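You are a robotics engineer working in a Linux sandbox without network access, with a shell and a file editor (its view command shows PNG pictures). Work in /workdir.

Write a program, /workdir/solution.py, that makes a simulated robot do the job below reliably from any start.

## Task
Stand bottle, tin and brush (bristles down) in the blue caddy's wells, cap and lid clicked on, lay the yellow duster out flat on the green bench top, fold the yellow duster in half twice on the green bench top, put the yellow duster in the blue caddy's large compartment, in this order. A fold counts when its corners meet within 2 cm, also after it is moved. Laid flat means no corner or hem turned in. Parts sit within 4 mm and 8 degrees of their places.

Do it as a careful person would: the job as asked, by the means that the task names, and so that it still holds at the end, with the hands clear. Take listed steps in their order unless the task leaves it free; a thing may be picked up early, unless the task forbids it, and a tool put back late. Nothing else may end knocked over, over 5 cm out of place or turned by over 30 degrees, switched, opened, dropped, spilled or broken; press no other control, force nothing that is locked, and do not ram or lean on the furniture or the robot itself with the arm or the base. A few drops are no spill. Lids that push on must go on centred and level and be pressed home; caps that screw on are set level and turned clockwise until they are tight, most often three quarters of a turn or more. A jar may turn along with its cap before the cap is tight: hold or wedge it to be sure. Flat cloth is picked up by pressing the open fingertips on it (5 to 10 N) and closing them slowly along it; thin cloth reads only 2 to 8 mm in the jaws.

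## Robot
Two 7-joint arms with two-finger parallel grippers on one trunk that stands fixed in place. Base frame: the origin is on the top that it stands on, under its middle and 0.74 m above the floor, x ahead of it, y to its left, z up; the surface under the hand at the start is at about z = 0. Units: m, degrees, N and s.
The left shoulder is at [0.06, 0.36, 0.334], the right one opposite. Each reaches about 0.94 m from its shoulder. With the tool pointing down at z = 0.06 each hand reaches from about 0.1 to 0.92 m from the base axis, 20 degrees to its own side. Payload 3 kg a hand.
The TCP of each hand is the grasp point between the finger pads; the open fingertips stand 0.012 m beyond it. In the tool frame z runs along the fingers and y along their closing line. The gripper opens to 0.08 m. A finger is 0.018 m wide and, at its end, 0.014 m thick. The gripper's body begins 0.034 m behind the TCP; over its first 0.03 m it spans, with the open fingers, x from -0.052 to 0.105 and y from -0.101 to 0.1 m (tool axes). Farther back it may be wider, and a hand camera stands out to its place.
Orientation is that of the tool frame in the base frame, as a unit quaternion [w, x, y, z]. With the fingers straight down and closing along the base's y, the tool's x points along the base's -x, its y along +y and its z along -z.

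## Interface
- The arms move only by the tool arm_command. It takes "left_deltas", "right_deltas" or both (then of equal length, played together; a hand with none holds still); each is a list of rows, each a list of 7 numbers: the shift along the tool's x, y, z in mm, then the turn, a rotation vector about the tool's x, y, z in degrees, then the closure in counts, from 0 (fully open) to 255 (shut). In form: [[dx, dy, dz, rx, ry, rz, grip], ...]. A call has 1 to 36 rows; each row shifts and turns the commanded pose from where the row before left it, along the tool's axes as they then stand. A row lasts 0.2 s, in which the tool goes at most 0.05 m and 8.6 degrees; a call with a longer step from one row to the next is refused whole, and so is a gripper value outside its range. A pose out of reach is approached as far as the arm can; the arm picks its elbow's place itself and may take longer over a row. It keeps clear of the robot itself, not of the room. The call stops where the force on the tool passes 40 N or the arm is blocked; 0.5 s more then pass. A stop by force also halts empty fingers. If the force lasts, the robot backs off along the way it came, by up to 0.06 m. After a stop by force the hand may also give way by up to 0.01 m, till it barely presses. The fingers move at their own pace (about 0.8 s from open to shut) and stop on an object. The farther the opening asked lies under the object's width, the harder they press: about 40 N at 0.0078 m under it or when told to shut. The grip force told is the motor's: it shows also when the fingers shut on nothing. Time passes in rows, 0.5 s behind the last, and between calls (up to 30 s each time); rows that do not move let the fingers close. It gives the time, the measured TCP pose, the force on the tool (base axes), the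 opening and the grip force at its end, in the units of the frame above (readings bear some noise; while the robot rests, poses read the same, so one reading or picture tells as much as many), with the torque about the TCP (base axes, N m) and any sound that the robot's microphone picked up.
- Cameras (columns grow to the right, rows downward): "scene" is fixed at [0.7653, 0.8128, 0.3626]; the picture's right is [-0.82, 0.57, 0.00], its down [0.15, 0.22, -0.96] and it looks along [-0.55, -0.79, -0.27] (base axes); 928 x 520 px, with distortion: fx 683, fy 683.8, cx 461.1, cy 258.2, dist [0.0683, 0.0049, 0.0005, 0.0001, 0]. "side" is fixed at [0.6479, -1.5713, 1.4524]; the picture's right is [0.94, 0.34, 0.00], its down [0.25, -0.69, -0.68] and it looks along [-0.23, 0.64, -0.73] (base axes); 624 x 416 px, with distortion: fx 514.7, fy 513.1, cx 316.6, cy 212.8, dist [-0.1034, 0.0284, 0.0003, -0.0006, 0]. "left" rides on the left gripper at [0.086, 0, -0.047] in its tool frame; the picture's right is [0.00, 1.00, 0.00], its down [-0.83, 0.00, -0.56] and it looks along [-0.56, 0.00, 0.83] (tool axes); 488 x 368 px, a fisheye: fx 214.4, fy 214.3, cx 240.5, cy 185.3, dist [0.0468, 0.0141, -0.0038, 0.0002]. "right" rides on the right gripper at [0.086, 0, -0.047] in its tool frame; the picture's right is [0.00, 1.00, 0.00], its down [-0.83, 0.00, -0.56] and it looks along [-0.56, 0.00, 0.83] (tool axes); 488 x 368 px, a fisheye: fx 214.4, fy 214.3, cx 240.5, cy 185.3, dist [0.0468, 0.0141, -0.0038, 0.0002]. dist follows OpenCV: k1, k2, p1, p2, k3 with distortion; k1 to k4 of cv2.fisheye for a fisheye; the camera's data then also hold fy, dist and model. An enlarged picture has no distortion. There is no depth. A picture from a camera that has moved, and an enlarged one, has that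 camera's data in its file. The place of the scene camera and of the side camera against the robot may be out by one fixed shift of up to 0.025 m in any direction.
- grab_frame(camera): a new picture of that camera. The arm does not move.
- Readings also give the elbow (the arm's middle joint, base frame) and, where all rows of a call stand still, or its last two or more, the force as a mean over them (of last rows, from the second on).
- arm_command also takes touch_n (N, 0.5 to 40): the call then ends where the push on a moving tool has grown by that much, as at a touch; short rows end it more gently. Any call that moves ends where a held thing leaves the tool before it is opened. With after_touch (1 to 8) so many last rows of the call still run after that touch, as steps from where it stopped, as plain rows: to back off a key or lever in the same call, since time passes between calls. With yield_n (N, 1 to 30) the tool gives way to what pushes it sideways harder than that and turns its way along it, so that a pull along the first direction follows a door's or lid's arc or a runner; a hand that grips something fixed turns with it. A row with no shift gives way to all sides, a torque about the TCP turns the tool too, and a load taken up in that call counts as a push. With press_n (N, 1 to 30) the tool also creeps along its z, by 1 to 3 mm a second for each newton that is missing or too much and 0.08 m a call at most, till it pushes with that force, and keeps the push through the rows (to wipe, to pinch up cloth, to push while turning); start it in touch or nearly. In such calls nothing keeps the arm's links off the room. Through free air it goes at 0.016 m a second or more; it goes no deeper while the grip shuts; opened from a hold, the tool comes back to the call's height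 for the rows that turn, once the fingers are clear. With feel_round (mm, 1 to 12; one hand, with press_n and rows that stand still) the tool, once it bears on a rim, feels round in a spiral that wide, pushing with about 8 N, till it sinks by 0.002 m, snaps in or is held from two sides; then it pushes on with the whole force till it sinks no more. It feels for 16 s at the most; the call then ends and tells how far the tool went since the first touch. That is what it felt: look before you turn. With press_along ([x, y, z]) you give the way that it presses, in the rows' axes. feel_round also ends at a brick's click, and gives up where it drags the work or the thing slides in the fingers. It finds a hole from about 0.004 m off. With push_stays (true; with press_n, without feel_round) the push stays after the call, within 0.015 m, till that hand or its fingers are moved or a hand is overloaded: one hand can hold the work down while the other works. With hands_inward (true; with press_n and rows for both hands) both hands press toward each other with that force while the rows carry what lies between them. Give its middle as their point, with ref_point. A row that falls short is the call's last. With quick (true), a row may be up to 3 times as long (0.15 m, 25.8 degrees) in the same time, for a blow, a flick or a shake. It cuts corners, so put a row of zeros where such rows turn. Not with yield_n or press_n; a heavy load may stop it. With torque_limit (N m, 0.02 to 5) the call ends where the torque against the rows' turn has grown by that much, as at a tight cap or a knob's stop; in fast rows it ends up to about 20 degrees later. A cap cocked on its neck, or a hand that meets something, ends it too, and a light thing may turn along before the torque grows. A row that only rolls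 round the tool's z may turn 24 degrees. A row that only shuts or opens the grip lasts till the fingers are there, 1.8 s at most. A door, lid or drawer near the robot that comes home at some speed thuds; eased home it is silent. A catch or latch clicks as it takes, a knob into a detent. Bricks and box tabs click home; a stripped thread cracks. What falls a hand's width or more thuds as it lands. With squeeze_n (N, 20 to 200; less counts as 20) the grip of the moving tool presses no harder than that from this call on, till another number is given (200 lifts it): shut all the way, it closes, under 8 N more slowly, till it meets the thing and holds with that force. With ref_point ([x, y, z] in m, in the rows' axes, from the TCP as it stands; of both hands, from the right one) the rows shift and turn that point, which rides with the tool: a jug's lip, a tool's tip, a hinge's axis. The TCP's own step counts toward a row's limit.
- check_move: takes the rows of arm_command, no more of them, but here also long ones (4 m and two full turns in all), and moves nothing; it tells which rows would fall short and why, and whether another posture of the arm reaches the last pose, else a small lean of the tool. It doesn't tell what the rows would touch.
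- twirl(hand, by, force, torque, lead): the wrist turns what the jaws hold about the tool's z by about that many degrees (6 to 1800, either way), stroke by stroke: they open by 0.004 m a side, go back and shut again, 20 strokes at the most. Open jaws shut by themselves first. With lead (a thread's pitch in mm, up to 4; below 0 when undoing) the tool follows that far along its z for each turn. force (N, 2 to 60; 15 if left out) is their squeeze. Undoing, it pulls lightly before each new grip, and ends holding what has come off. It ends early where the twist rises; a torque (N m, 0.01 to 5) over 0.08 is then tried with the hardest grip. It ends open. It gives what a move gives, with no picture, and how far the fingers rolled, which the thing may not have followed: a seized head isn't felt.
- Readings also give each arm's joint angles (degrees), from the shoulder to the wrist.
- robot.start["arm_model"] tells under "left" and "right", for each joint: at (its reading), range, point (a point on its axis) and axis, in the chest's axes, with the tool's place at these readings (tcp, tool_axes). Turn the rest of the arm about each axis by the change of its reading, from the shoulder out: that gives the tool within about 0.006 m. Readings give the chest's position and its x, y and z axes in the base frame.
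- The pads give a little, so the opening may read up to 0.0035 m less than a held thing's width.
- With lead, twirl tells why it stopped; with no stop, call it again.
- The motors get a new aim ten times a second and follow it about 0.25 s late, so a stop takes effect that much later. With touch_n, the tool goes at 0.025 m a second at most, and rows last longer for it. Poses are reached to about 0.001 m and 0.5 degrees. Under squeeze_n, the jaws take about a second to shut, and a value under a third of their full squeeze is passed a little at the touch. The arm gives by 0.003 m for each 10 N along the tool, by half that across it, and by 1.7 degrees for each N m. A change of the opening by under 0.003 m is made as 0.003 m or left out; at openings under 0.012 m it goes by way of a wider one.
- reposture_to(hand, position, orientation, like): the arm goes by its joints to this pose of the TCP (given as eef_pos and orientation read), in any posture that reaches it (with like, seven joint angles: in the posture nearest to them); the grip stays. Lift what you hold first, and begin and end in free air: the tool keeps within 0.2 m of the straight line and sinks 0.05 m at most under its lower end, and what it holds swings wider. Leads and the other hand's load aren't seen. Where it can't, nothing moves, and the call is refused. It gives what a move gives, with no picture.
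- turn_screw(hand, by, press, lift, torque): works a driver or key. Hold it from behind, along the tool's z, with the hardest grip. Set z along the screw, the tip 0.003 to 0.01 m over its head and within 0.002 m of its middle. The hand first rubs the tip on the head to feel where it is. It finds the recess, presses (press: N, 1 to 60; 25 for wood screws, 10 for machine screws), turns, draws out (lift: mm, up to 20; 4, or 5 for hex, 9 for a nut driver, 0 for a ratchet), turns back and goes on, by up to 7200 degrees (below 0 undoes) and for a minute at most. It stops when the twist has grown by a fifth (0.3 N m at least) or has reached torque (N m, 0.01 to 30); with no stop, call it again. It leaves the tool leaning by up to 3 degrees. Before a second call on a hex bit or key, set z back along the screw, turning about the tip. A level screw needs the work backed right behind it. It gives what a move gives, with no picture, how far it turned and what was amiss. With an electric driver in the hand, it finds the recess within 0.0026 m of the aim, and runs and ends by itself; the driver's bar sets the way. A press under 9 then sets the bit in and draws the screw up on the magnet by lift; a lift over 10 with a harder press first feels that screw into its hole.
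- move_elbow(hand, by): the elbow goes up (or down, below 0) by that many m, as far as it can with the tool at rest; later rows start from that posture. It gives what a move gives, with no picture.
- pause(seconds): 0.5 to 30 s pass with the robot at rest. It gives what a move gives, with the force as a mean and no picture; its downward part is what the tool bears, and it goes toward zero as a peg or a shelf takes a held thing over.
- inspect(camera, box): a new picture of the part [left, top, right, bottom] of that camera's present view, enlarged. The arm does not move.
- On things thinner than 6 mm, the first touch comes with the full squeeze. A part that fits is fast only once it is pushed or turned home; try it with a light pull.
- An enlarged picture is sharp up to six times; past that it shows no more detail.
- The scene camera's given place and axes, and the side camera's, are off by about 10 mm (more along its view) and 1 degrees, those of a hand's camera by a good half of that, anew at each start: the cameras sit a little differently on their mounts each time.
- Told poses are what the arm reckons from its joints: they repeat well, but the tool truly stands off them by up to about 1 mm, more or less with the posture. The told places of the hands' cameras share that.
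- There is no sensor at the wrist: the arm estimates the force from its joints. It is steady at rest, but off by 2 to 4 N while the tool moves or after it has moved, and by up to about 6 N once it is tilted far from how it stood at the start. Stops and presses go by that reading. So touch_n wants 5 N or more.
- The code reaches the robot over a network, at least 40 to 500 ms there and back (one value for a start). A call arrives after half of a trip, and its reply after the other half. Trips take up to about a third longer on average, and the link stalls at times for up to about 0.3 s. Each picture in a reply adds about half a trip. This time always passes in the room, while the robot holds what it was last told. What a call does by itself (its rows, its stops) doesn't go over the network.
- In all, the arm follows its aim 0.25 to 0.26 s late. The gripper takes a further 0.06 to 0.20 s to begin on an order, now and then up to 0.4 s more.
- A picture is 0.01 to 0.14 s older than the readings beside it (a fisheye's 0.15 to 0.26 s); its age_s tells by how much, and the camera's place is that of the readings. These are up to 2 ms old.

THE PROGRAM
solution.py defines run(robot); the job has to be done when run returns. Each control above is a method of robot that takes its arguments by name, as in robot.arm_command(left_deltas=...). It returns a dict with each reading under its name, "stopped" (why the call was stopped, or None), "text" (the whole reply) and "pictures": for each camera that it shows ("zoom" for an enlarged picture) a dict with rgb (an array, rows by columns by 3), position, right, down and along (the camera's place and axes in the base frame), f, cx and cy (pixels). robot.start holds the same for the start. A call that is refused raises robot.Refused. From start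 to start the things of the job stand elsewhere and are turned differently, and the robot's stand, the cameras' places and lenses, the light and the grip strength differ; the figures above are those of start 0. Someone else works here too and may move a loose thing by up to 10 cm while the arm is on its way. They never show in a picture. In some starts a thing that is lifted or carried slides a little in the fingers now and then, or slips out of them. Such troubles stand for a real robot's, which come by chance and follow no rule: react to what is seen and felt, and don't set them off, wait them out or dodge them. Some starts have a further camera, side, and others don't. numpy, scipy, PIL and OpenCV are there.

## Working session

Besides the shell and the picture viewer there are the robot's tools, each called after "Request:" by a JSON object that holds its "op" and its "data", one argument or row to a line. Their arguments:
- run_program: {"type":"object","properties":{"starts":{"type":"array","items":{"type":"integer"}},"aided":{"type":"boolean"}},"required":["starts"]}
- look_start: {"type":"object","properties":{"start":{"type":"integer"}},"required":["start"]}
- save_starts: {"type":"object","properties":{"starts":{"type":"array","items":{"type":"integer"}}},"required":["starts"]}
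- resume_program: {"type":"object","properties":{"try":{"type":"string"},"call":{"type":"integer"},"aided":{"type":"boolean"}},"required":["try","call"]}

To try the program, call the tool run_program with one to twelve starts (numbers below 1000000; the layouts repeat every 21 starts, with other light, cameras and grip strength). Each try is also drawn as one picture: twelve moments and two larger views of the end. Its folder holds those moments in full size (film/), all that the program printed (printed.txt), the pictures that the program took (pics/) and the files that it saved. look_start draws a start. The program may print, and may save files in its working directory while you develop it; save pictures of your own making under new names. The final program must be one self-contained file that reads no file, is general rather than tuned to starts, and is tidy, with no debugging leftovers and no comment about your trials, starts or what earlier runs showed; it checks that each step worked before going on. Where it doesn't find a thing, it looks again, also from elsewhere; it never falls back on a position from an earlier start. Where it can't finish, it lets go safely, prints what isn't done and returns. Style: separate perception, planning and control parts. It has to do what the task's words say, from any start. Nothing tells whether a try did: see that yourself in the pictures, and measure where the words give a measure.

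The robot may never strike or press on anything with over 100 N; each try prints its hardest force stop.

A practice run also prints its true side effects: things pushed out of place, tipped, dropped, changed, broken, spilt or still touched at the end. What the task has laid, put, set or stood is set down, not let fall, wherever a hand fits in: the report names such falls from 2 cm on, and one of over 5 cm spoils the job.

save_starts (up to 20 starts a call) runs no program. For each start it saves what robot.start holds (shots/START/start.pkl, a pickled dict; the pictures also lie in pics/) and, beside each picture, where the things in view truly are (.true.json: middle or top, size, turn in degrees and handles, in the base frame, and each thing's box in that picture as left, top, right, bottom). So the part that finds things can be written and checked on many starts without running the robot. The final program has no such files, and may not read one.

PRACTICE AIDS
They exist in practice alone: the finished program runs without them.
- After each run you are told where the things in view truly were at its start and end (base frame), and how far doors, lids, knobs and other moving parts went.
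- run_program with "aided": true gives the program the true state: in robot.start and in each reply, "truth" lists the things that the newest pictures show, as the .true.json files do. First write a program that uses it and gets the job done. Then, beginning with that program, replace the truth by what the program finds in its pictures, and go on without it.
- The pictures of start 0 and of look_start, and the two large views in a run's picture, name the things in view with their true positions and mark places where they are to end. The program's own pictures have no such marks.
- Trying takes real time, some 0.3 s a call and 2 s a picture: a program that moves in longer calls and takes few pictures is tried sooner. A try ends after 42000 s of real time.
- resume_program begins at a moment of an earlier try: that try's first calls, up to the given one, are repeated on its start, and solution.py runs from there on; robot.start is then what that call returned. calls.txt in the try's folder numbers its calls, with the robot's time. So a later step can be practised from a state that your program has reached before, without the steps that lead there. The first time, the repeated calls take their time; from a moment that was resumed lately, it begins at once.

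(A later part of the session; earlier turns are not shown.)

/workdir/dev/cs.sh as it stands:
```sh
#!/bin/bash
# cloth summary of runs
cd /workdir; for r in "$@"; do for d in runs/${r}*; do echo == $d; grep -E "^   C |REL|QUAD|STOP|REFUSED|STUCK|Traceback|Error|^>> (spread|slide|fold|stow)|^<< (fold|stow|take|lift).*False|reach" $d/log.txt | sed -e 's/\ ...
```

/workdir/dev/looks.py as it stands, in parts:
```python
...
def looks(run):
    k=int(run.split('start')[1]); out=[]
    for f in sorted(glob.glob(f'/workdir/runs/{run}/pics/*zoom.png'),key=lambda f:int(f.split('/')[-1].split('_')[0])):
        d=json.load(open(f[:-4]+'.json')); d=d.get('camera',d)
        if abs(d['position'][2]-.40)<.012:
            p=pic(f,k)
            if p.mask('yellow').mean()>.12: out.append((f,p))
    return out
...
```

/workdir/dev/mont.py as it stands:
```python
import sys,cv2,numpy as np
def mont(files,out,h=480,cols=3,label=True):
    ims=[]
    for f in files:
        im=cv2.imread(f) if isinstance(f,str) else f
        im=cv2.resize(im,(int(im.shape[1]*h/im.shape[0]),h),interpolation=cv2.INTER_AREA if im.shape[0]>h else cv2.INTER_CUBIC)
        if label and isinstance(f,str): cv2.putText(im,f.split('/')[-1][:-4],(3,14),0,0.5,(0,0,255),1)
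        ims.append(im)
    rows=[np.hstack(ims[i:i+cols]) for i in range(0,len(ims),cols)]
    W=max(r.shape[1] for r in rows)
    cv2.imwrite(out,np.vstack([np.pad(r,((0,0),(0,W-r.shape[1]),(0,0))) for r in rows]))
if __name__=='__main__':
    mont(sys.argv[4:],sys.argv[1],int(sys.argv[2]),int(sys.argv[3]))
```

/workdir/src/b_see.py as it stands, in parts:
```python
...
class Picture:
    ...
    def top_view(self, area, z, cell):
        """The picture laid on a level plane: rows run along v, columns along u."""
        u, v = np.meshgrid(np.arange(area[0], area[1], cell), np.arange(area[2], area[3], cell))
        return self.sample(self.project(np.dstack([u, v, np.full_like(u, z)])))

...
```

```bash
cd /workdir && for k in 25 26 27; do bash dev/cs.sh 093_start$k | grep -v "changed by as much" | cut -c1-130 | head -24; done; cat dev/looks.py dev/c1.py
```

```text
== runs/093_start25
     * right hand out of reach, approached as far as the  : row 4 (row 4: joint 5, 6 at its end (1 is at the shoulder); short by 0
     STOP stopped in row 3 (right hand): the force on the tool passed its limit at 40 N (the readings are from
   C  [[322, 148, 1], [218, 187, 1], [221, 206, 13], [343, 308, 1]] open 0.25 top 0.068
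   QUAD [191. 160. 112. 131.] dent 59 skew -10
>> spread
   C  [[455, 418, 1], [462, 142, 1], [167, 130, 1], [174, 404, 1]] open 0.93 top 0.015
   QUAD [292. 279. 276. 278.] dent 6 skew 12
>> slide
   C  [[453, 392, 1], [462, 107, 1], [168, 93, 1], [164, 385, 1]] open 0.98 top 0.012
   QUAD [290. 284. 287. 288.] dent 7 skew 6
>> fold_once
>> fold_again
   C  [[471, 206, 6], [457, 191, 1], [161, 206, 2], [177, 202, 5]] open 0.5 top 0.018
   QUAD [294. 144. 293. 135.] dent 15 skew 15
     STOP stopped in row 1 (left hand): the held thing left the tool; the commanded pose is now the measured o
>> stow
   REL  [[-4, -4, -5, 13], [23, -1, -9, -12], [3, 0, -3, -1]] at [0.163 0.206 0.005] max3 39 max2 39
   QUAD [144. 148. 119. 158.] dent 10 skew -9
<< stow  False
   REL  [[-4, -4, -5, 13], [23, -1, -9, -12], [3, 0, -3, -1]] at [0.163 0.206 0.005] max3 39 max2 39
   QUAD [147. 150. 120. 162.] dent 12 skew -5
>> spread
   C  [[168, 429, 1], [429, 437, 8], [445, 143, 1], [225, 180, 2]] open 0.9 top 0.029
== runs/093_start26
     * right hand out of reach, approached as far as the  : row 4 (row 4: joint 5, 6 at its end (1 is at the shoulder); short by 0
   C  [[322, 148, 1], [218, 187, 1], [221, 206, 13], [343, 308, 1]] open 0.25 top 0.068
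   QUAD [190. 160. 111. 132.] dent 58 skew -9
>> spread
   C  [[457, 417, 1], [460, 133, 1], [165, 125, 1], [168, 409, 4]] open 0.96 top 0.015
   QUAD [292. 280. 284. 281.] dent 8 skew 12
>> slide
   C  [[455, 393, 2], [459, 101, 1], [166, 93, 1], [164, 383, 1]] open 0.98 top 0.01
   QUAD [290. 288. 290. 287.] dent 5 skew 9
>> slide
   C  [[457, 392, 1], [462, 100, 1], [165, 93, 1], [162, 388, 1]] open 1.0 top 0.009
   QUAD [293. 289. 292. 291.] dent 5 skew 2
>> fold_once
     STOP stopped in row 1 (left hand): the force on the tool passed its limit at 40 N (the readings are from 
>> fold_again
   C  [[467, 194, 1], [459, 192, 6], [162, 206, 4], [173, 204, 4]] open 0.51 top 0.012
   QUAD [303. 142. 296. 132.] dent 7 skew 6
     STOP stopped in row 1 (right hand): the held thing left the tool; the commanded pose is now the measured 
>> stow
   REL  [[-2, -9, 0, 11], [2, 1, -1, -3], [9, -3, -3, -2]] at [0.166 0.202 0.005] max3 20 max2 20
   QUAD [148. 149. 145. 144.] dent 3 skew -7
     STOP stopped in row 7 (right hand): the held thing left the tool; the commanded pose is now the measured 
   REL  [[8, -7, -4, 4], [3, 6, -1, -8], [9, -2, -4, -3]] at [0.533 0.24  0.012] max3 19 max2 18
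== runs/093_start27
   C  [[322, 148, 1], [218, 187, 1], [221, 206, 13], [343, 308, 1]] open 0.25 top 0.068
   QUAD [191. 160. 111. 131.] dent 58 skew -10
>> spread
   C  [[449, 412, 1], [453, 147, 1], [157, 147, 1], [200, 401, 12]] open 0.9 top 0.021
   QUAD [292. 273. 257. 255.] dent 17 skew 24
>> slide
   C  [[455, 381, 1], [452, 91, 1], [158, 89, 1], [174, 382, 13]] open 0.97 top 0.013
   QUAD [290. 288. 284. 291.] dent 6 skew 9
>> slide
   C  [[455, 380, 1], [453, 90, 1], [158, 90, 1], [170, 383, 12]] open 0.98 top 0.012
   QUAD [293. 288. 289. 293.] dent 6 skew 3
>> fold_once
>> fold_again
   C  [[468, 198, 2], [464, 194, 3], [168, 194, 5], [187, 211, 1]] open 0.5 top 0.016
   QUAD [294. 145. 297. 145.] dent 4 skew 7
     * left hand out of reach, approached as far as the a : row 7 (row 7: the arm would meet the other arm; short by 0.025 m and 0
<< take  False
   C  [[468, 198, 2], [464, 194, 3], [168, 194, 5], [187, 211, 1]] open 0.5 top 0.016
   QUAD [295. 144. 298. 145.] dent 4 skew 7
     STOP stopped in row 1 (right hand): the held thing left the tool; the commanded pose is now the measured 
<< lift_end  False
  REFUSED reposture_to it found no way there; nothing moved
   C  [[467, 196, 6], [474, 197, 12], [177, 192, 4], [194, 209, 1]] open 0.5 top 0.014
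import sys,glob,json,numpy as np,cv2
sys.path.insert(0,'/workdir/dev')
from c1 import *
from mont import mont
def looks(run):
    k=int(run.split('start')[1]); out=[]
    for f in sorted(glob.glob(f'/workdir/runs/{run}/pics/*zoom.png'),key=lambda f:int(f.split('/')[-1].split('_')[0])):
        d=json.load(open(f[:-4]+'.json')); d=d.get('camera',d)
        if abs(d['position'][2]-.40)<.012:
            p=pic(f,k)
            if p.mask('yellow').mean()>.12: out.append((f,p))
    return out
if __name__=='__main__':
    L=looks(sys.argv[1]); a,b=int(sys.argv[2]),int(sys.argv[3]); tiles=[]
    for i,(f,p) in list(enumerate(L))[a:b]:
        im=np.ascontiguousarray(p.top_view((.11,.53,.04,.46),.002,.001)[::-1,:,::-1].clip(0,255).astype(np.uint8)); cv2.putText(im,'%d %s'%(i,f.split('/')[-1][:3]),(3,14),0,.5,(0,0,255),1); tiles.append(im)
    print(len(L)); mont(tiles,'/workdir/my/m.png',400,4)
import sys; sys.path.insert(0,'/workdir/dev')
import glob,json,pickle,numpy as np,cv2
from PIL import Image
G={}; exec(''.join(open(f).read() for f in sorted(glob.glob('/workdir/src/*.py'))),G); globals().update(G)
def pic(path,k):
    mount,cast,caddy,_=pickle.load(open(f'/workdir/my/station{k}.pkl','rb'))
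    d=json.load(open(path[:-4]+'.json')); d=d.get('camera',d); d['rgb']=np.array(Image.open(path).convert('RGB')); return Picture(d,mount,cast)
if __name__=='__main__':
    out=[]
    for run in ['057_start10','061_start12','061_start13','068_start14','068_start15']:
        p=pic(sorted(glob.glob(f'/workdir/runs/{run}/pics/*zoom.png'))[3],int(run.split('start')[1])); o=duster_outline(p,.002)
        area=(.12,.40,.10,.36); im=np.ascontiguousarray(p.top_view(area,.002,.0005).astype(np.uint8)); px=lambda q: tuple(int(x) for x in (q-[area[0],area[2]])/.0005)
        print(run)
        for t in find_tips(o):
            print('  ',t.point.round(3),round(t.angle),[round(bearing(l)) for l in t.legs]); cv2.circle(im,px(t.point),4,(255,0,0),-1)
            for l in t.legs: cv2.line(im,px(t.point),px(t.point+.023*l),(255,0,0),1)
        for c in ([.322,.148],[.218,.187],[.221,.206],[.343,.308]): cv2.circle(im,px(np.array(c)),3,(0,0,255),-1)
        out.append(im[::-1])
    Image.fromarray(np.hstack([out[0],out[3],out[4]])).save('/workdir/my/m1.png')
```

```bash
cd /workdir && cat > dev/looks2.py <<'E'
from looks import *
tiles=[]
for spec in sys.argv[1:]:
    run,idx=spec.split(':'); L=looks(run)
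    for i in map(int,idx.split(',')):
        if i>=len(L): continue
        f,p=L[i]
        im=np.ascontiguousarray(p.top_view((.11,.53,.04,.46),.002,.001)[::-1,:,::-1].clip(0,255).astype(np.uint8)); cv2.putText(im,'%s %d %s'%(run[-2:],i,f.split('/')[-1][:3]),(3,14),0,.5,(0,0,255),1); tiles.append(im)
mont(tiles,'/workdir/my/m.png',420,4)
E
cd dev && python looks2.py 093_start25:0,1,2,3 093_start26:1,2,3,4 093_start27:1,2,3,4 093_start28:1,2,3,11
```

```text
(no output)
```

View /workdir/my/m.png

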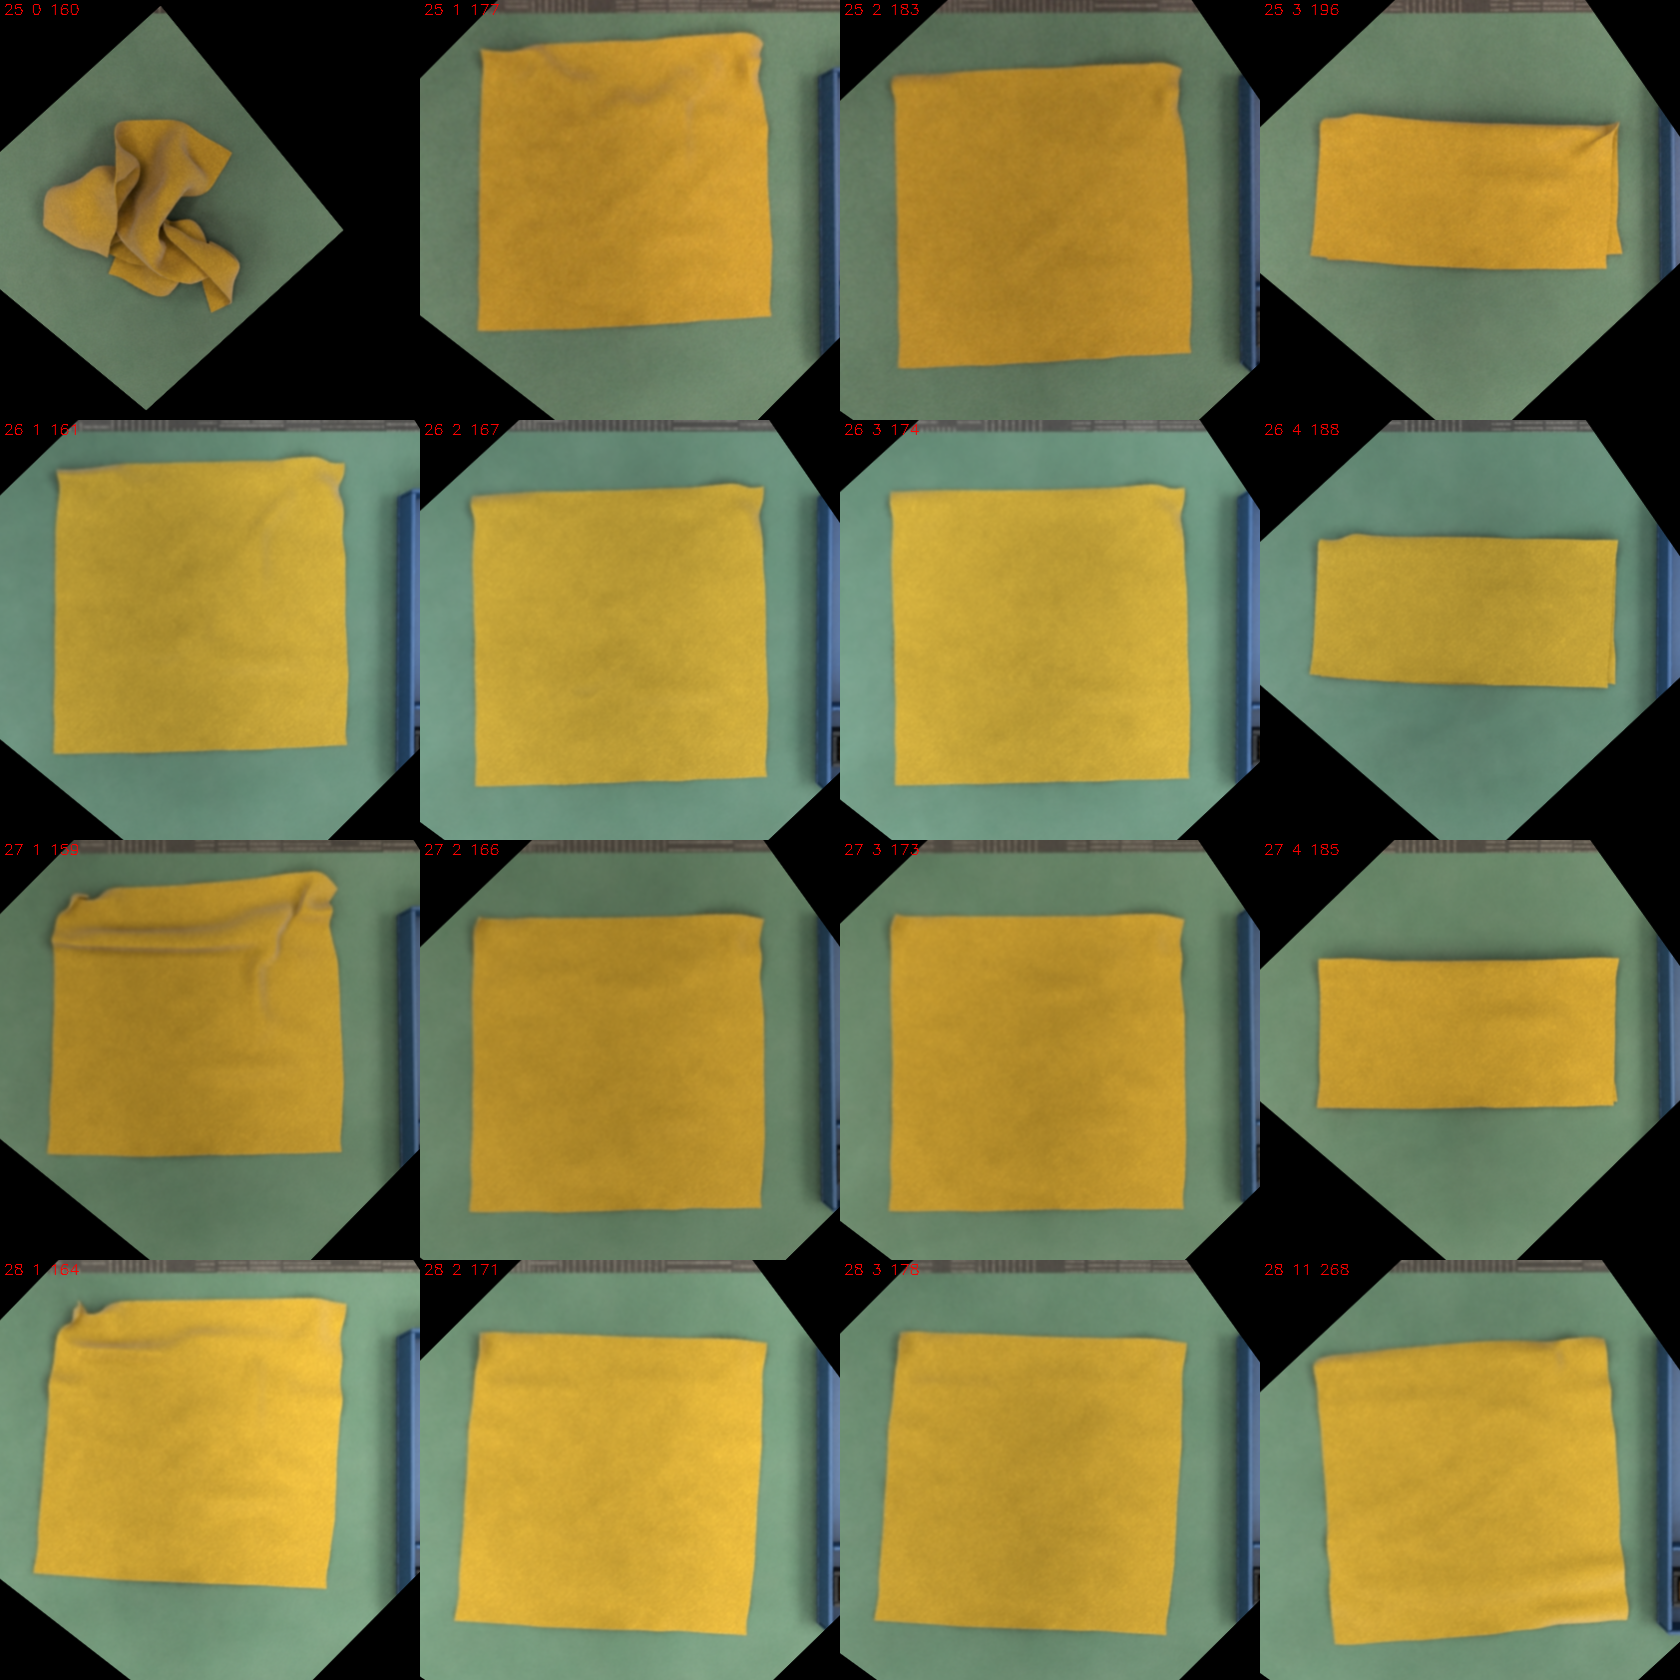

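```bash
cd /workdir && for r in runs/061* runs/069* runs/072* runs/076* runs/093*; do echo == $r; awk '/^>> spread/{n++} n==1' $r/log.txt | grep -E "^>> take|  #[0-9]+ t.* l |^   C |STOP" | head -9 | sed -e 's/ w[0-9]* / /; s/ q \[.*//' | cut -c1-175; done 2>/dev/null
```

```text
== runs/061_start12
>> take (., {right:(0.3283, 0.1642, 0.0174, 107.0382, 10, 0.0000, 0.0500), left:(0.3239, 0.3025, 0.0167, -121.6382, -5, 0.0000, 0.0500)})
  #19 t30.9 l [0.3222 0.3021 0.0592] [-121.9   -4.6    0.1] F [-1. -0.  0.] gap 0.0501 gf 0
  #21 t32.8 l [0.3251 0.3028 0.0163] [-121.3   -5.3    0.1] F [-1.  0.  0.] gap 0.0501 gf 0
  #22 t36.5 l [0.3259 0.3023 0.0145] [-121.7   -4.9    0.2] F [-1. -1.  7.] gap 0.015 gf 0
  #23 t38.1 l [0.3255 0.3026 0.0146] [-121.8   -5.     0.1] F [-1. -0.  4.] gap 0.0069 gf 3
  #24 t43.6 l [0.1943 0.1056 0.3295] [-0.2  4.9  0.4] F [ 1. -1. -0.] gap 0.0021 gf 28
  #25 t48.1 l [0.1918 0.3953 0.0203] [ 0.  5. -0.] F [ 3. -2. 12.] gap 0.0024 gf 28
  #26 t51.6 l [0.1933 0.3957 0.0617] [ 0.5  4.9 -0.2] F [-1.  0. -1.] gap 0.0342 gf 0
  #27 t54.5 l [0.1015 0.5407 0.2207] [-35.    0.2   0.1] F [-1. -0.  1.] gap 0.0795 gf 0
== runs/061_start13
>> take (., {right:(0.3256, 0.1609, 0.0174, 70.8016, 10, 0.0000, 0.0600), left:(0.3234, 0.3010, 0.0167, -121.3009, -5, 0.0000, 0.0500)})
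  #19 t34.0 l [0.3236 0.3017 0.0601] [-121.3   -5.     0. ] F [-0. -1. -0.] gap 0.05 gf 0
  #21 t36.3 l [0.3241 0.3009 0.0169] [-121.3   -5.     0. ] F [-1. -0.  1.] gap 0.05 gf 0
  #22 t41.0 l [0.3249 0.3007 0.0147] [-120.9   -4.8   -0.2] F [-0.  0.  6.] gap 0.0152 gf 0
  #23 t42.7 l [0.3246 0.3009 0.0147] [-121.2   -4.7   -0. ] F [ 0. -0.  4.] gap 0.0028 gf 42
  #24 t48.0 l [0.1927 0.1051 0.3281] [-0.2  4.9  0.2] F [4. 1. 1.] gap 0.0028 gf 42
  #25 t52.6 l [0.1916 0.3953 0.017 ] [0.  4.9 0.2] F [ 3. -2.  0.] gap 0.0028 gf 42
  #26 t54.8 l [0.1938 0.3955 0.0607] [0.  5.4 0.2] F [-1. -1. -1.] gap 0.0336 gf 0
  #27 t57.6 l [0.099  0.5394 0.2205] [-34.7   0.1  -0.5] F [-0. -1. -1.] gap 0.0798 gf 0
== runs/069_start10
== runs/072_start16
>> take (., {right:(0.3277, 0.1659, 0.0174, 107.0728, 10, 0.0000, 0.0500), left:(0.3231, 0.3034, 0.0167, -120.6587, -5, 0.0000, 0.0500)})
  #19 t26.1 l [0.3217 0.3024 0.0598] [-121.    -4.9    0.1] F [-1. -0. -1.] gap 0.0499 gf 0
  #21 t27.8 l [0.3235 0.3036 0.0159] [-120.6   -5.     0. ] F [-1. -1.  0.] gap 0.0499 gf 0
  #22 t37.2 l [0.3248 0.3033 0.0147] [-120.6   -5.     0. ] F [-1. -1.  8.] gap 0.0149 gf 1
  #23 t38.6 l [0.3251 0.3031 0.0148] [-120.6   -4.7    0. ] F [ 0. -1.  7.] gap 0.0043 gf 7
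  #24 t43.9 l [0.1925 0.1061 0.3279] [-0.3  5.1  0.2] F [ 1. -1.  1.] gap 0.0022 gf 42
  #25 t48.4 l [0.1925 0.3948 0.0163] [0.2 4.6 0.2] F [ 0. -1.  2.] gap 0.0022 gf 42
  #26 t50.3 l [0.1951 0.3951 0.0607] [0.2 4.7 0.2] F [-1. -1.  1.] gap 0.0343 gf 0
  #27 t52.8 l [0.1005 0.539  0.2212] [-34.8   0.   -0. ] F [-1. -1. -1.] gap 0.0797 gf 0
== runs/072_start17
>> take (., {right:(0.3285, 0.1649, 0.0174, 106.8899, 10, 0.0000, 0.0500), left:(0.3242, 0.3034, 0.0174, -120.5829, -10, 0.0000, 0.0500)})
  #19 t24.2 l [0.3229 0.3024 0.0599] [-120.8  -10.1    0.1] F [-0. -1.  0.] gap 0.0502 gf 0
  #21 t25.5 l [0.3241 0.3033 0.0169] [-120.8  -10.2    0.1] F [ 1. -1.  3.] gap 0.0502 gf 0
  #22 t28.5 l [0.3243 0.3032 0.0151] [-120.7   -9.8    0.2] F [-4. -1.  6.] gap 0.0132 gf 1
  #23 t29.7 l [0.3244 0.3026 0.0153] [-120.8  -10.     0.1] F [-0. -2.  5.] gap 0.003 gf 20
  #24 t34.9 l [0.1935 0.1045 0.3276] [-0.1  4.9 -0.3] F [-1. -0.  1.] gap 0.003 gf 19
  #25 t39.2 l [0.1927 0.3934 0.0156] [0.1 5.  0.2] F [ 3. -3.  2.] gap 0.003 gf 20
  #26 t41.0 l [0.1967 0.3936 0.0598] [0.2 5.  0.2] F [-0. -2.  2.] gap 0.034 gf 0
  #27 t43.3 l [0.0996 0.5397 0.2203] [-35.   0.  -0.] F [-0. -3.  2.] gap 0.0799 gf 0
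== runs/076_start20
== runs/076_start4
>> take (., {right:(0.3299, 0.1636, 0.0174, 107.2991, 10, 0.0000, 0.0500), left:(0.3239, 0.3024, 0.0174, -121.2332, -10, 0.0000, 0.0500)})
  #163 t233.8 l [0.3251 0.3026 0.0621] [-121.1  -10.1   -0.2] F [ 3. -1.  0.] gap 0.0499 gf 0
  #165 t235.4 l [0.3246 0.3019 0.0175] [-121.1  -10.1   -0.2] F [ 2. -2.  0.] gap 0.0499 gf 0
  #166 t239.4 l [0.3243 0.3017 0.0153] [-120.9   -9.6   -0.1] F [0. 0. 7.] gap 0.0141 gf 0
  #167 t240.8 l [0.3243 0.3012 0.0154] [-120.9  -10.1   -0. ] F [ 0. -1.  4.] gap 0.0033 gf 20
  #168 t246.1 l [0.1925 0.1056 0.3285] [-0.5  5.   0.1] F [2. 1. 0.] gap 0.0031 gf 20
  #169 t250.5 l [0.1945 0.3956 0.0168] [ 0.4  4.8 -0. ] F [ 1. -1.  1.] gap 0.0031 gf 20
  #170 t252.4 l [0.1984 0.3961 0.0614] [ 0.5  4.8 -0.2] F [ 0.  1. -2.] gap 0.0341 gf 0
  #171 t256.0 l [0.1006 0.5406 0.2198] [-35.3  -0.2   0. ] F [ 2. -0.  0.] gap 0.0801 gf 0
== runs/093_start25
>> take (., {right:(0.3293, 0.1641, 0.0174, 106.9611, 10, 0.0000, 0.0500), left:(0.3242, 0.3025, 0.0174, -120.9722, -10, 0.0000, 0.0500)})
  #140 t179.2 l [0.3223 0.3011 0.0595] [-121.2   -9.9    0.2] F [-1. -1.  2.] gap 0.0499 gf 0
  #142 t180.4 l [0.3244 0.3028 0.0173] [-121.2   -9.9    0.2] F [-1. -1.  1.] gap 0.0499 gf 0
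  #143 t184.4 l [0.3248 0.3021 0.0151] [-121.3   -9.9    0.3] F [-2.  1.  5.] gap 0.0131 gf 1
  #144 t185.7 l [0.325  0.3017 0.0153] [-121.2  -10.2   -0. ] F [-1.  1.  4.] gap 0.0039 gf 3
  #145 t190.8 l [0.1937 0.1042 0.3276] [-0.1  5.  -0.1] F [-1.  1.  0.] gap 0.0025 gf 21
  #146 t195.1 l [0.195  0.3963 0.0172] [0.  4.6 0. ] F [-2. -1.  6.] gap 0.0025 gf 22
  #147 t201.7 l [0.1978 0.3953 0.0606] [ 0.   4.7 -0. ] F [-0. -0.  2.] gap 0.0345 gf 0
  #148 t204.0 l [0.1004 0.5405 0.22  ] [-35.    0.2   0.1] F [-1. -0.  0.] gap 0.08 gf 0
== runs/093_start26
>> take (., {right:(0.3285, 0.1651, 0.0174, 106.3450, 10, 0.0000, 0.0500), left:(0.3239, 0.3034, 0.0174, -121.3655, -10, 0.0000, 0.0500)})
  #123 t206.4 l [0.3257 0.3036 0.0613] [-121.2  -10.1   -0.5] F [2. 1. 2.] gap 0.0502 gf 0
  #125 t208.6 l [0.3236 0.3033 0.017 ] [-121.3   -9.9    0.2] F [1. 0. 2.] gap 0.0502 gf 0
  #126 t211.4 l [0.3241 0.3029 0.0151] [-121.1  -10.1    0.5] F [-1.  0.  9.] gap 0.0129 gf 1
  #127 t212.9 l [0.3244 0.3026 0.0152] [-121.1   -9.6    0.1] F [ 1. -0.  5.] gap 0.0072 gf 3
  #128 t218.3 l [0.1937 0.1071 0.3306] [-0.3  5.4  0.1] F [5. 2. 1.] gap 0.0023 gf 24
  #129 t222.9 l [0.1931 0.3936 0.0184] [0.1 4.7 0.6] F [ 3. -4. 12.] gap 0.003 gf 24
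  #130 t226.4 l [0.1952 0.3951 0.06  ] [ 0.2  5.  -0.2] F [ 1.  0. -1.] gap 0.0342 gf 0
  #131 t229.5 l [0.1005 0.5416 0.2193] [-35.   -0.2   0.3] F [ 3. -0.  0.] gap 0.0794 gf 0
== runs/093_start27
>> take (., {right:(0.3298, 0.1641, 0.0174, 107.2849, 10, 0.0000, 0.0500), left:(0.3248, 0.3018, 0.0167, -120.8917, -5, 0.0000, 0.0500)})
  #123 t205.3 l [0.3241 0.3005 0.0613] [-121.2   -4.9   -0.1] F [1. 1. 2.] gap 0.05 gf 0
  #125 t207.0 l [0.3251 0.3017 0.016 ] [-120.7   -5.1   -0.1] F [-0. -1.  1.] gap 0.05 gf 0
  #126 t210.6 l [0.3251 0.3017 0.0146] [-121.   -5.    0.] F [1. 1. 7.] gap 0.0129 gf 1
  #127 t211.9 l [0.3254 0.3018 0.0147] [-120.9   -4.8    0.1] F [0. 1. 5.] gap 0.0038 gf 6
  #128 t217.2 l [0.192  0.1071 0.3291] [-0.2  4.9  0.4] F [ 1. -1.  1.] gap 0.0035 gf 5
  #129 t221.6 l [0.1917 0.3955 0.0167] [ 0.2  5.  -0.1] F [ 0. -1.  3.] gap 0.0035 gf 5
  #130 t223.5 l [0.1957 0.3951 0.062 ] [ 0.3  4.9 -0.1] F [-0. -1.  1.] gap 0.0347 gf 0
  #131 t226.0 l [0.1006 0.5407 0.2194] [-35.2   0.    0.2] F [-0.  0.  0.] gap 0.0801 gf 0
== runs/093_start28
>> take (., {right:(0.3275, 0.1643, 0.0174, 107.4560, 10, 0.0000, 0.0500), left:(0.3236, 0.3019, 0.0174, -121.1062, -10, 0.0000, 0.0500)})
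  #127 t184.6 l [0.3223 0.3004 0.0587] [-121.4  -10.     0.5] F [ 1. -1.  2.] gap 0.0499 gf 0
  #129 t186.2 l [0.3236 0.3026 0.0175] [-121.4   -9.8    0. ] F [ 1. -2.  3.] gap 0.0499 gf 0
  #130 t190.7 l [0.3239 0.3017 0.0149] [-121.3   -9.7    0. ] F [ 3. -1.  6.] gap 0.0151 gf 0
  #131 t192.1 l [0.3236 0.3012 0.0154] [-120.9   -9.8   -0.1] F [ 1. -1.  5.] gap 0.0029 gf 38
  #132 t197.5 l [0.1924 0.107  0.329 ] [-0.3  5.2  0.4] F [ 3. -1.  1.] gap 0.0029 gf 38
  #133 t201.9 l [0.1936 0.396  0.0176] [-0.1  4.7 -0.2] F [ 2. -1.  2.] gap 0.0029 gf 38
  #134 t203.9 l [0.1967 0.3961 0.062 ] [-0.1  4.7 -0.3] F [2. 0. 0.] gap 0.0338 gf 0
  #135 t207.1 l [0.0996 0.5395 0.2205] [-34.8  -0.1   0.1] F [ 1. -0.  1.] gap 0.0801 gf 0
```

```bash
cd /workdir && nproc; free -g | head -2; for k in 25 26 27 28; do echo == $k; awk '/^>> fold_once/{n++} n=='$([ $k = 28 ] && echo 2 || echo 1) runs/093_start$k/log.txt | grep -E "^>> take|  #[0-9]+ t.* [lr] |^   C |STOP" | head -17 | sed -e 's/ w[0-9]* / /' | cut -c1-165; done
```

```text
2
               total        used        free      shared  buff/cache   available
Mem:               3           0           3           0           0           3
== 25
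>> take (., {right:(0.4342, 0.2455, 0.0160, 182.4652, 0, 0.0000, 0.0400), left:(0.1876, 0.2349, 0.0174, 2.4652, 10, 0.0000, 0.0400)})
  #158 t218.9 l [0.1865 0.2343 0.0609] [ 2.4 10.1  0.1] F [-2.  0.  0.] gap 0.0398 gf 0 q [ 12  18  37 148 -20  29  24]
  #158 t218.9 r [0.4346 0.244  0.06  ] [-177.8   -0.1   -0.1] F [ 2. -1.  1.] gap 0.0398 gf 0 q [  44   21  -14  141   14   20 -119]
  #160 t220.2 l [0.1881 0.235  0.0174] [2.3 9.9 0.1] F [-2. -1.  2.] gap 0.0398 gf 0 q [ 19  26  28 145 -29  24  30]
  #160 t220.2 r [0.4343 0.2456 0.0164] [-177.5   -0.2   -0.4] F [ 0. -0.  1.] gap 0.0398 gf 0 q [  41   28   -9  138   17   15 -122]
  #161 t224.0 l [0.1877 0.2343 0.0147] [ 2.6  9.7 -0. ] F [-1.  1.  6.] gap 0.0147 gf 0 q [ 20  26  28 145 -29  24  31]
  #161 t224.0 r [0.4345 0.2461 0.0137] [-177.3    0.1    0.1] F [ 1. -0.  9.] gap 0.0138 gf 1 q [  40   28   -9  138   17   14 -122]
  #162 t225.3 l [0.1879 0.2348 0.0148] [ 2.3  9.9 -0.1] F [-1.  0.  3.] gap 0.0023 gf 21 q [ 19  26  28 145 -29  24  31]
  #162 t225.3 r [0.4344 0.2459 0.0138] [-177.3    0.    -0.4] F [ 1. -1.  5.] gap 0.0016 gf 21 q [  40   28   -9  138   17   15 -122]
  #163 t228.6 l [0.195  0.0851 0.1702] [-0.  10.1 25. ] F [-2.  0.  0.] gap 0.0023 gf 20 q [ 12   5  54 143  36  41 -10]
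  #163 t228.6 r [0.4444 0.0831 0.1675] [179.9  -0.1 -24.7] F [-0.  3. -3.] gap 0.0016 gf 21 q [  42   -8  -19  152  -13   59 -102]
  #164 t233.0 l [0.1942 0.3298 0.0259] [ 0.2  9.6 25.1] F [-3. -1.  1.] gap 0.0023 gf 20 q [ -1  27  32 142  14  31 -30]
  #164 t233.0 r [0.4439 0.3299 0.0267] [-179.7   -0.   -25.1] F [ 0. -0. -2.] gap 0.0016 gf 21 q [  44   43  -14  102    4   61 -106]
  #165 t235.1 l [0.2019 0.3481 0.0661] [ 0.2  9.6 25.1] F [-1.  1. -1.] gap 0.0343 gf 0 q [ -4  21  34 142  16  38 -31]
  #165 t235.1 r [0.4439 0.3489 0.0666] [-179.7   -0.   -25.1] F [ 1.  2. -2.] gap 0.0336 gf 0 q [  44   41  -13   98    3   66 -106]
  #166 t237.5 l [0.1003 0.5405 0.2201] [-35.2   0.2  -0. ] F [-0. -1.  0.] gap 0.08 gf 0 q [-14 -17  22 154  10  42 -80]
  #166 t237.5 r [0.2666 0.2918 0.327 ] [133.   19.9   0.1] F [ 2.  1. -1.] gap 0.08 gf 0 q [ 63   3 -11 114 -11  80 -32]
== 26
>> take (., {right:(0.4353, 0.2432, 0.0160, 181.0758, 0, 0.0000, 0.0400), left:(0.1847, 0.2385, 0.0174, 1.0758, 10, 0.0000, 0.0400)})
  #147 t257.3 l [0.1855 0.2387 0.0604] [ 1.1  9.8 -0.3] F [ 0. -0.  0.] gap 0.0395 gf 0 q [  9  19  39 148 -24  30  26]
  #147 t257.3 r [0.4349 0.2439 0.0598] [-178.9    0.     0.3] F [ 0. -0.  0.] gap 0.0399 gf 0 q [  32   20   -3  141    4   19 -111]
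  #149 t259.2 l [0.1845 0.2382 0.0163] [ 1.2 10.2  0.3] F [1. 1. 1.] gap 0.0395 gf 0 q [ 15  27  31 145 -32  25  31]
  #149 t259.2 r [0.4357 0.244  0.0163] [-178.9   -0.2   -0.2] F [-1.  0. -1.] gap 0.0399 gf 0 q [  31   27   -2  139    4   14 -111]
  #150 t261.9 l [0.1843 0.2385 0.0154] [ 1.1 10.2  0. ] F [2. 2. 1.] gap 0.0137 gf 0 q [ 15  27  31 145 -32  25  32]
  #150 t261.9 r [0.4353 0.2448 0.0138] [-178.7    0.1    0. ] F [1. 2. 8.] gap 0.0133 gf 0 q [  31   28   -2  139    4   13 -111]
  #151 t262.9 l [0.1852 0.2385 0.0159] [ 1.2 10.1 -0. ] F [1. 0. 3.] gap 0.0023 gf 24 q [ 15  27  31 145 -32  25  32]
  #151 t262.9 r [0.4352 0.245  0.0142] [-178.7    0.3   -0. ] F [-2.  2. -0.] gap 0.0023 gf 24 q [  31   28   -2  139    4   13 -111]
     STOP stopped in row 1 (left hand): the force on the tool passed its limit at 40 N (the readings are from 
  #152 t266.5 l [0.1899 0.084  0.1692] [-0.  10.1 25.1] F [ 2.  1. -0.] gap 0.0023 gf 24 q [  6   4  60 144  37  41 -11]
  #152 t266.5 r [0.4442 0.0836 0.1693] [-179.8    0.2  -24.8] F [-1.  1. -1.] gap 0.0023 gf 24 q [  27   -8   -5  152  -12   59 -104]
  #153 t271.1 l [0.1911 0.3295 0.0272] [-0.  10.1 25.1] F [3. 0. 0.] gap 0.0023 gf 24 q [ -4  28  35 143  11  31 -28]
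  #153 t271.1 r [0.445  0.3294 0.0264] [179.8  -0.  -25.2] F [-0. -2.  0.] gap 0.0023 gf 24 q [  33   42   -1  102   -6   61 -100]
  #154 t273.3 l [0.199  0.3476 0.0677] [-0.  10.1 25.1] F [ 2.  0. -1.] gap 0.0342 gf 0 q [ -8  21  37 142  13  38 -29]
  #154 t273.3 r [0.4446 0.3483 0.0671] [179.8  -0.  -25.2] F [-1. -1. -3.] gap 0.0346 gf 0 q [  32   40   -1   98   -5   66 -100]
  #155 t275.9 l [0.1011 0.5401 0.2208] [-35.    0.3   0.1] F [ 1.  0. -0.] gap 0.0798 gf 0 q [-18 -18  26 154  11  42 -81]
== 27
>> take (., {right:(0.4321, 0.2331, 0.0167, 180.0446, -5, 0.0000, 0.0400), left:(0.1832, 0.2329, 0.0174, 0.0446, 10, 0.0000, 0.0400)})
  #148 t252.4 l [0.1836 0.2326 0.0607] [ 0.1 10.5  0.1] F [ 0. -0.  1.] gap 0.0395 gf 0 q [ 12  18  37 148 -20  30  23]
  #148 t252.4 r [0.4339 0.2329 0.0607] [-179.7   -4.8   -0. ] F [-1.  1.  1.] gap 0.0399 gf 0 q [  50   20  -19  141   29   24 -131]
  #150 t254.0 l [0.1824 0.2331 0.0164] [ 0.   9.7 -0.1] F [-1. -1.  1.] gap 0.0395 gf 0 q [ 19  26  28 146 -30  24  30]
  #150 t254.0 r [0.4319 0.2339 0.0168] [179.8  -4.9  -0.1] F [-1.  1. -1.] gap 0.0399 gf 0 q [  45   28  -13  138   35   19 -135]
  #151 t256.6 l [0.183  0.2329 0.015 ] [ 0.   9.4 -0.1] F [-2.  0.  9.] gap 0.0129 gf 0 q [ 20  26  28 146 -31  23  31]
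  #151 t256.6 r [0.432  0.2346 0.0143] [179.8  -4.8   0.1] F [-1. -5. 11.] gap 0.0126 gf 1 q [  44   28  -12  138   35   19 -135]
  #152 t258.1 l [0.1829 0.2329 0.0154] [0.2 9.9 0. ] F [-0. -0.  2.] gap 0.0021 gf 43 q [ 19  26  28 146 -30  24  30]
  #152 t258.1 r [0.4318 0.2348 0.0144] [-179.8   -5.     0.2] F [-2.  0.  8.] gap 0.0021 gf 43 q [  44   28  -12  138   35   18 -136]
  #153 t261.6 l [0.1911 0.0865 0.1696] [-0.2  9.6 25. ] F [0. 1. 0.] gap 0.0021 gf 43 q [ 12   4  54 144  38  41 -12]
  #153 t261.6 r [0.4426 0.0857 0.168 ] [179.6  -5.  -25. ] F [-1.  1.  1.] gap 0.0021 gf 43 q [  47   -7  -26  150   -9   61 -106]
  #154 t266.1 l [0.1925 0.3319 0.027 ] [-0.  10.1 24.7] F [ 2. -0.  1.] gap 0.0021 gf 43 q [  0  27  31 142  14  32 -30]
  #154 t266.1 r [0.4429 0.3311 0.0261] [-179.8   -5.   -25. ] F [-0.  1. -1.] gap 0.0021 gf 43 q [  46   45  -18  100   13   63 -112]
  #155 t268.2 l [0.2    0.3498 0.0672] [-0.  10.1 24.7] F [ 1. -1.  1.] gap 0.0343 gf 0 q [ -3  20  33 142  16  39 -31]
  #155 t268.2 r [0.4468 0.3505 0.0667] [-179.8   -5.   -25. ] F [-0.  1.  0.] gap 0.0343 gf 0 q [  46   43  -18   96   11   69 -111]
  #156 t270.7 l [0.0998 0.541  0.2195] [-35.   -0.3   0.2] F [ 0. -1.  2.] gap 0.0801 gf 0 q [-14 -17  21 154  10  42 -80]
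  #156 t270.7 r [0.2626 0.2837 0.3268] [133.6  20.1   0.2] F [-0.  1.  0.] gap 0.0794 gf 0 q [ 72   2 -19 116 -11  80 -32]
== 28
>> take (., {right:(0.4430, 0.2808, 0.0160, 180.4922, 0, 0.0000, 0.0400), left:(0.1955, 0.2787, 0.0174, 0.4922, 10, 0.0000, 0.0400)})
  #250 t421.0 l [0.1951 0.2784 0.0601] [ 0.4 10.1 -0.2] F [ 1. -1.  2.] gap 0.04 gf 0 q [  4  20  39 146 -26  31  21]
  #250 t421.0 r [0.4416 0.2808 0.0595] [-179.3   -0.3    0.1] F [ 2.  1. -0.] gap 0.0398 gf 0 q [  25   24    3  134   -3   22 -105]
  #252 t422.7 l [0.1956 0.2787 0.0169] [ 0.4 10.1 -0.2] F [ 1. -1.  2.] gap 0.04 gf 0 q [ 10  27  31 144 -34  27  27]
  #252 t422.7 r [0.4434 0.2811 0.0157] [-179.8    0.1    0. ] F [1. 0. 2.] gap 0.0398 gf 0 q [  26   31    2  132   -4   18 -104]
  #253 t426.5 l [0.1952 0.2788 0.015 ] [ 0.7  9.7 -0. ] F [ 3. -0.  5.] gap 0.0146 gf 0 q [ 10  28  30 144 -35  26  28]
  #253 t426.5 r [0.4439 0.2819 0.0141] [-179.8    0.     0.3] F [-0. -1.  7.] gap 0.0146 gf 0 q [  25   31    3  132   -4   17 -104]
  #254 t428.3 l [0.1953 0.279  0.015 ] [ 0.7  9.6 -0.1] F [ 1. -0.  3.] gap 0.0023 gf 38 q [ 10  28  30 144 -35  26  28]
  #254 t428.3 r [0.4429 0.2815 0.0142] [-179.7    0.1   -0.1] F [0. 0. 4.] gap 0.0021 gf 38 q [  26   31    2  132   -4   18 -103]
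  #255 t431.8 l [0.1932 0.0839 0.1698] [ 0.2 10.  25.1] F [ 2. -1.  2.] gap 0.0023 gf 38 q [  4   5  62 143  36  40 -10]
  #255 t431.8 r [0.4447 0.0834 0.1682] [-179.7    0.1  -24.9] F [-0. -0.  1.] gap 0.0021 gf 38 q [  19   -7    4  152  -10   59 -105]
  #256 t436.3 l [0.1941 0.3287 0.0263] [-0.1  9.3 25. ] F [ 4. -4.  1.] gap 0.0023 gf 38 q [ -5  28  36 143  10  30 -27]
  #256 t436.3 r [0.4444 0.3292 0.0263] [179.8   0.2 -25.3] F [ 0. -2.  0.] gap 0.0021 gf 38 q [ 27  42   5 101 -11  61 -96]
  #257 t438.3 l [0.2019 0.347  0.0665] [-0.   9.4 24.9] F [ 2. -1.  0.] gap 0.0343 gf 0 q [ -9  22  39 142  12  37 -28]
  #257 t438.3 r [0.4446 0.3475 0.0676] [179.8   0.2 -25.3] F [ 0. -1. -1.] gap 0.0341 gf 0 q [ 27  40   6  98 -10  67 -97]
  #258 t440.8 l [0.1012 0.5409 0.2199] [-35.   -0.1   0.3] F [ 2. -2.  0.] gap 0.0801 gf 0 q [-20 -18  29 154  13  43 -82]
  #258 t440.8 r [0.2749 0.3291 0.3256] [132.5  19.6   0. ] F [-0. -2.  0.] gap 0.0798 gf 0 q [ 42   9  10 106 -13  81 -32]
```

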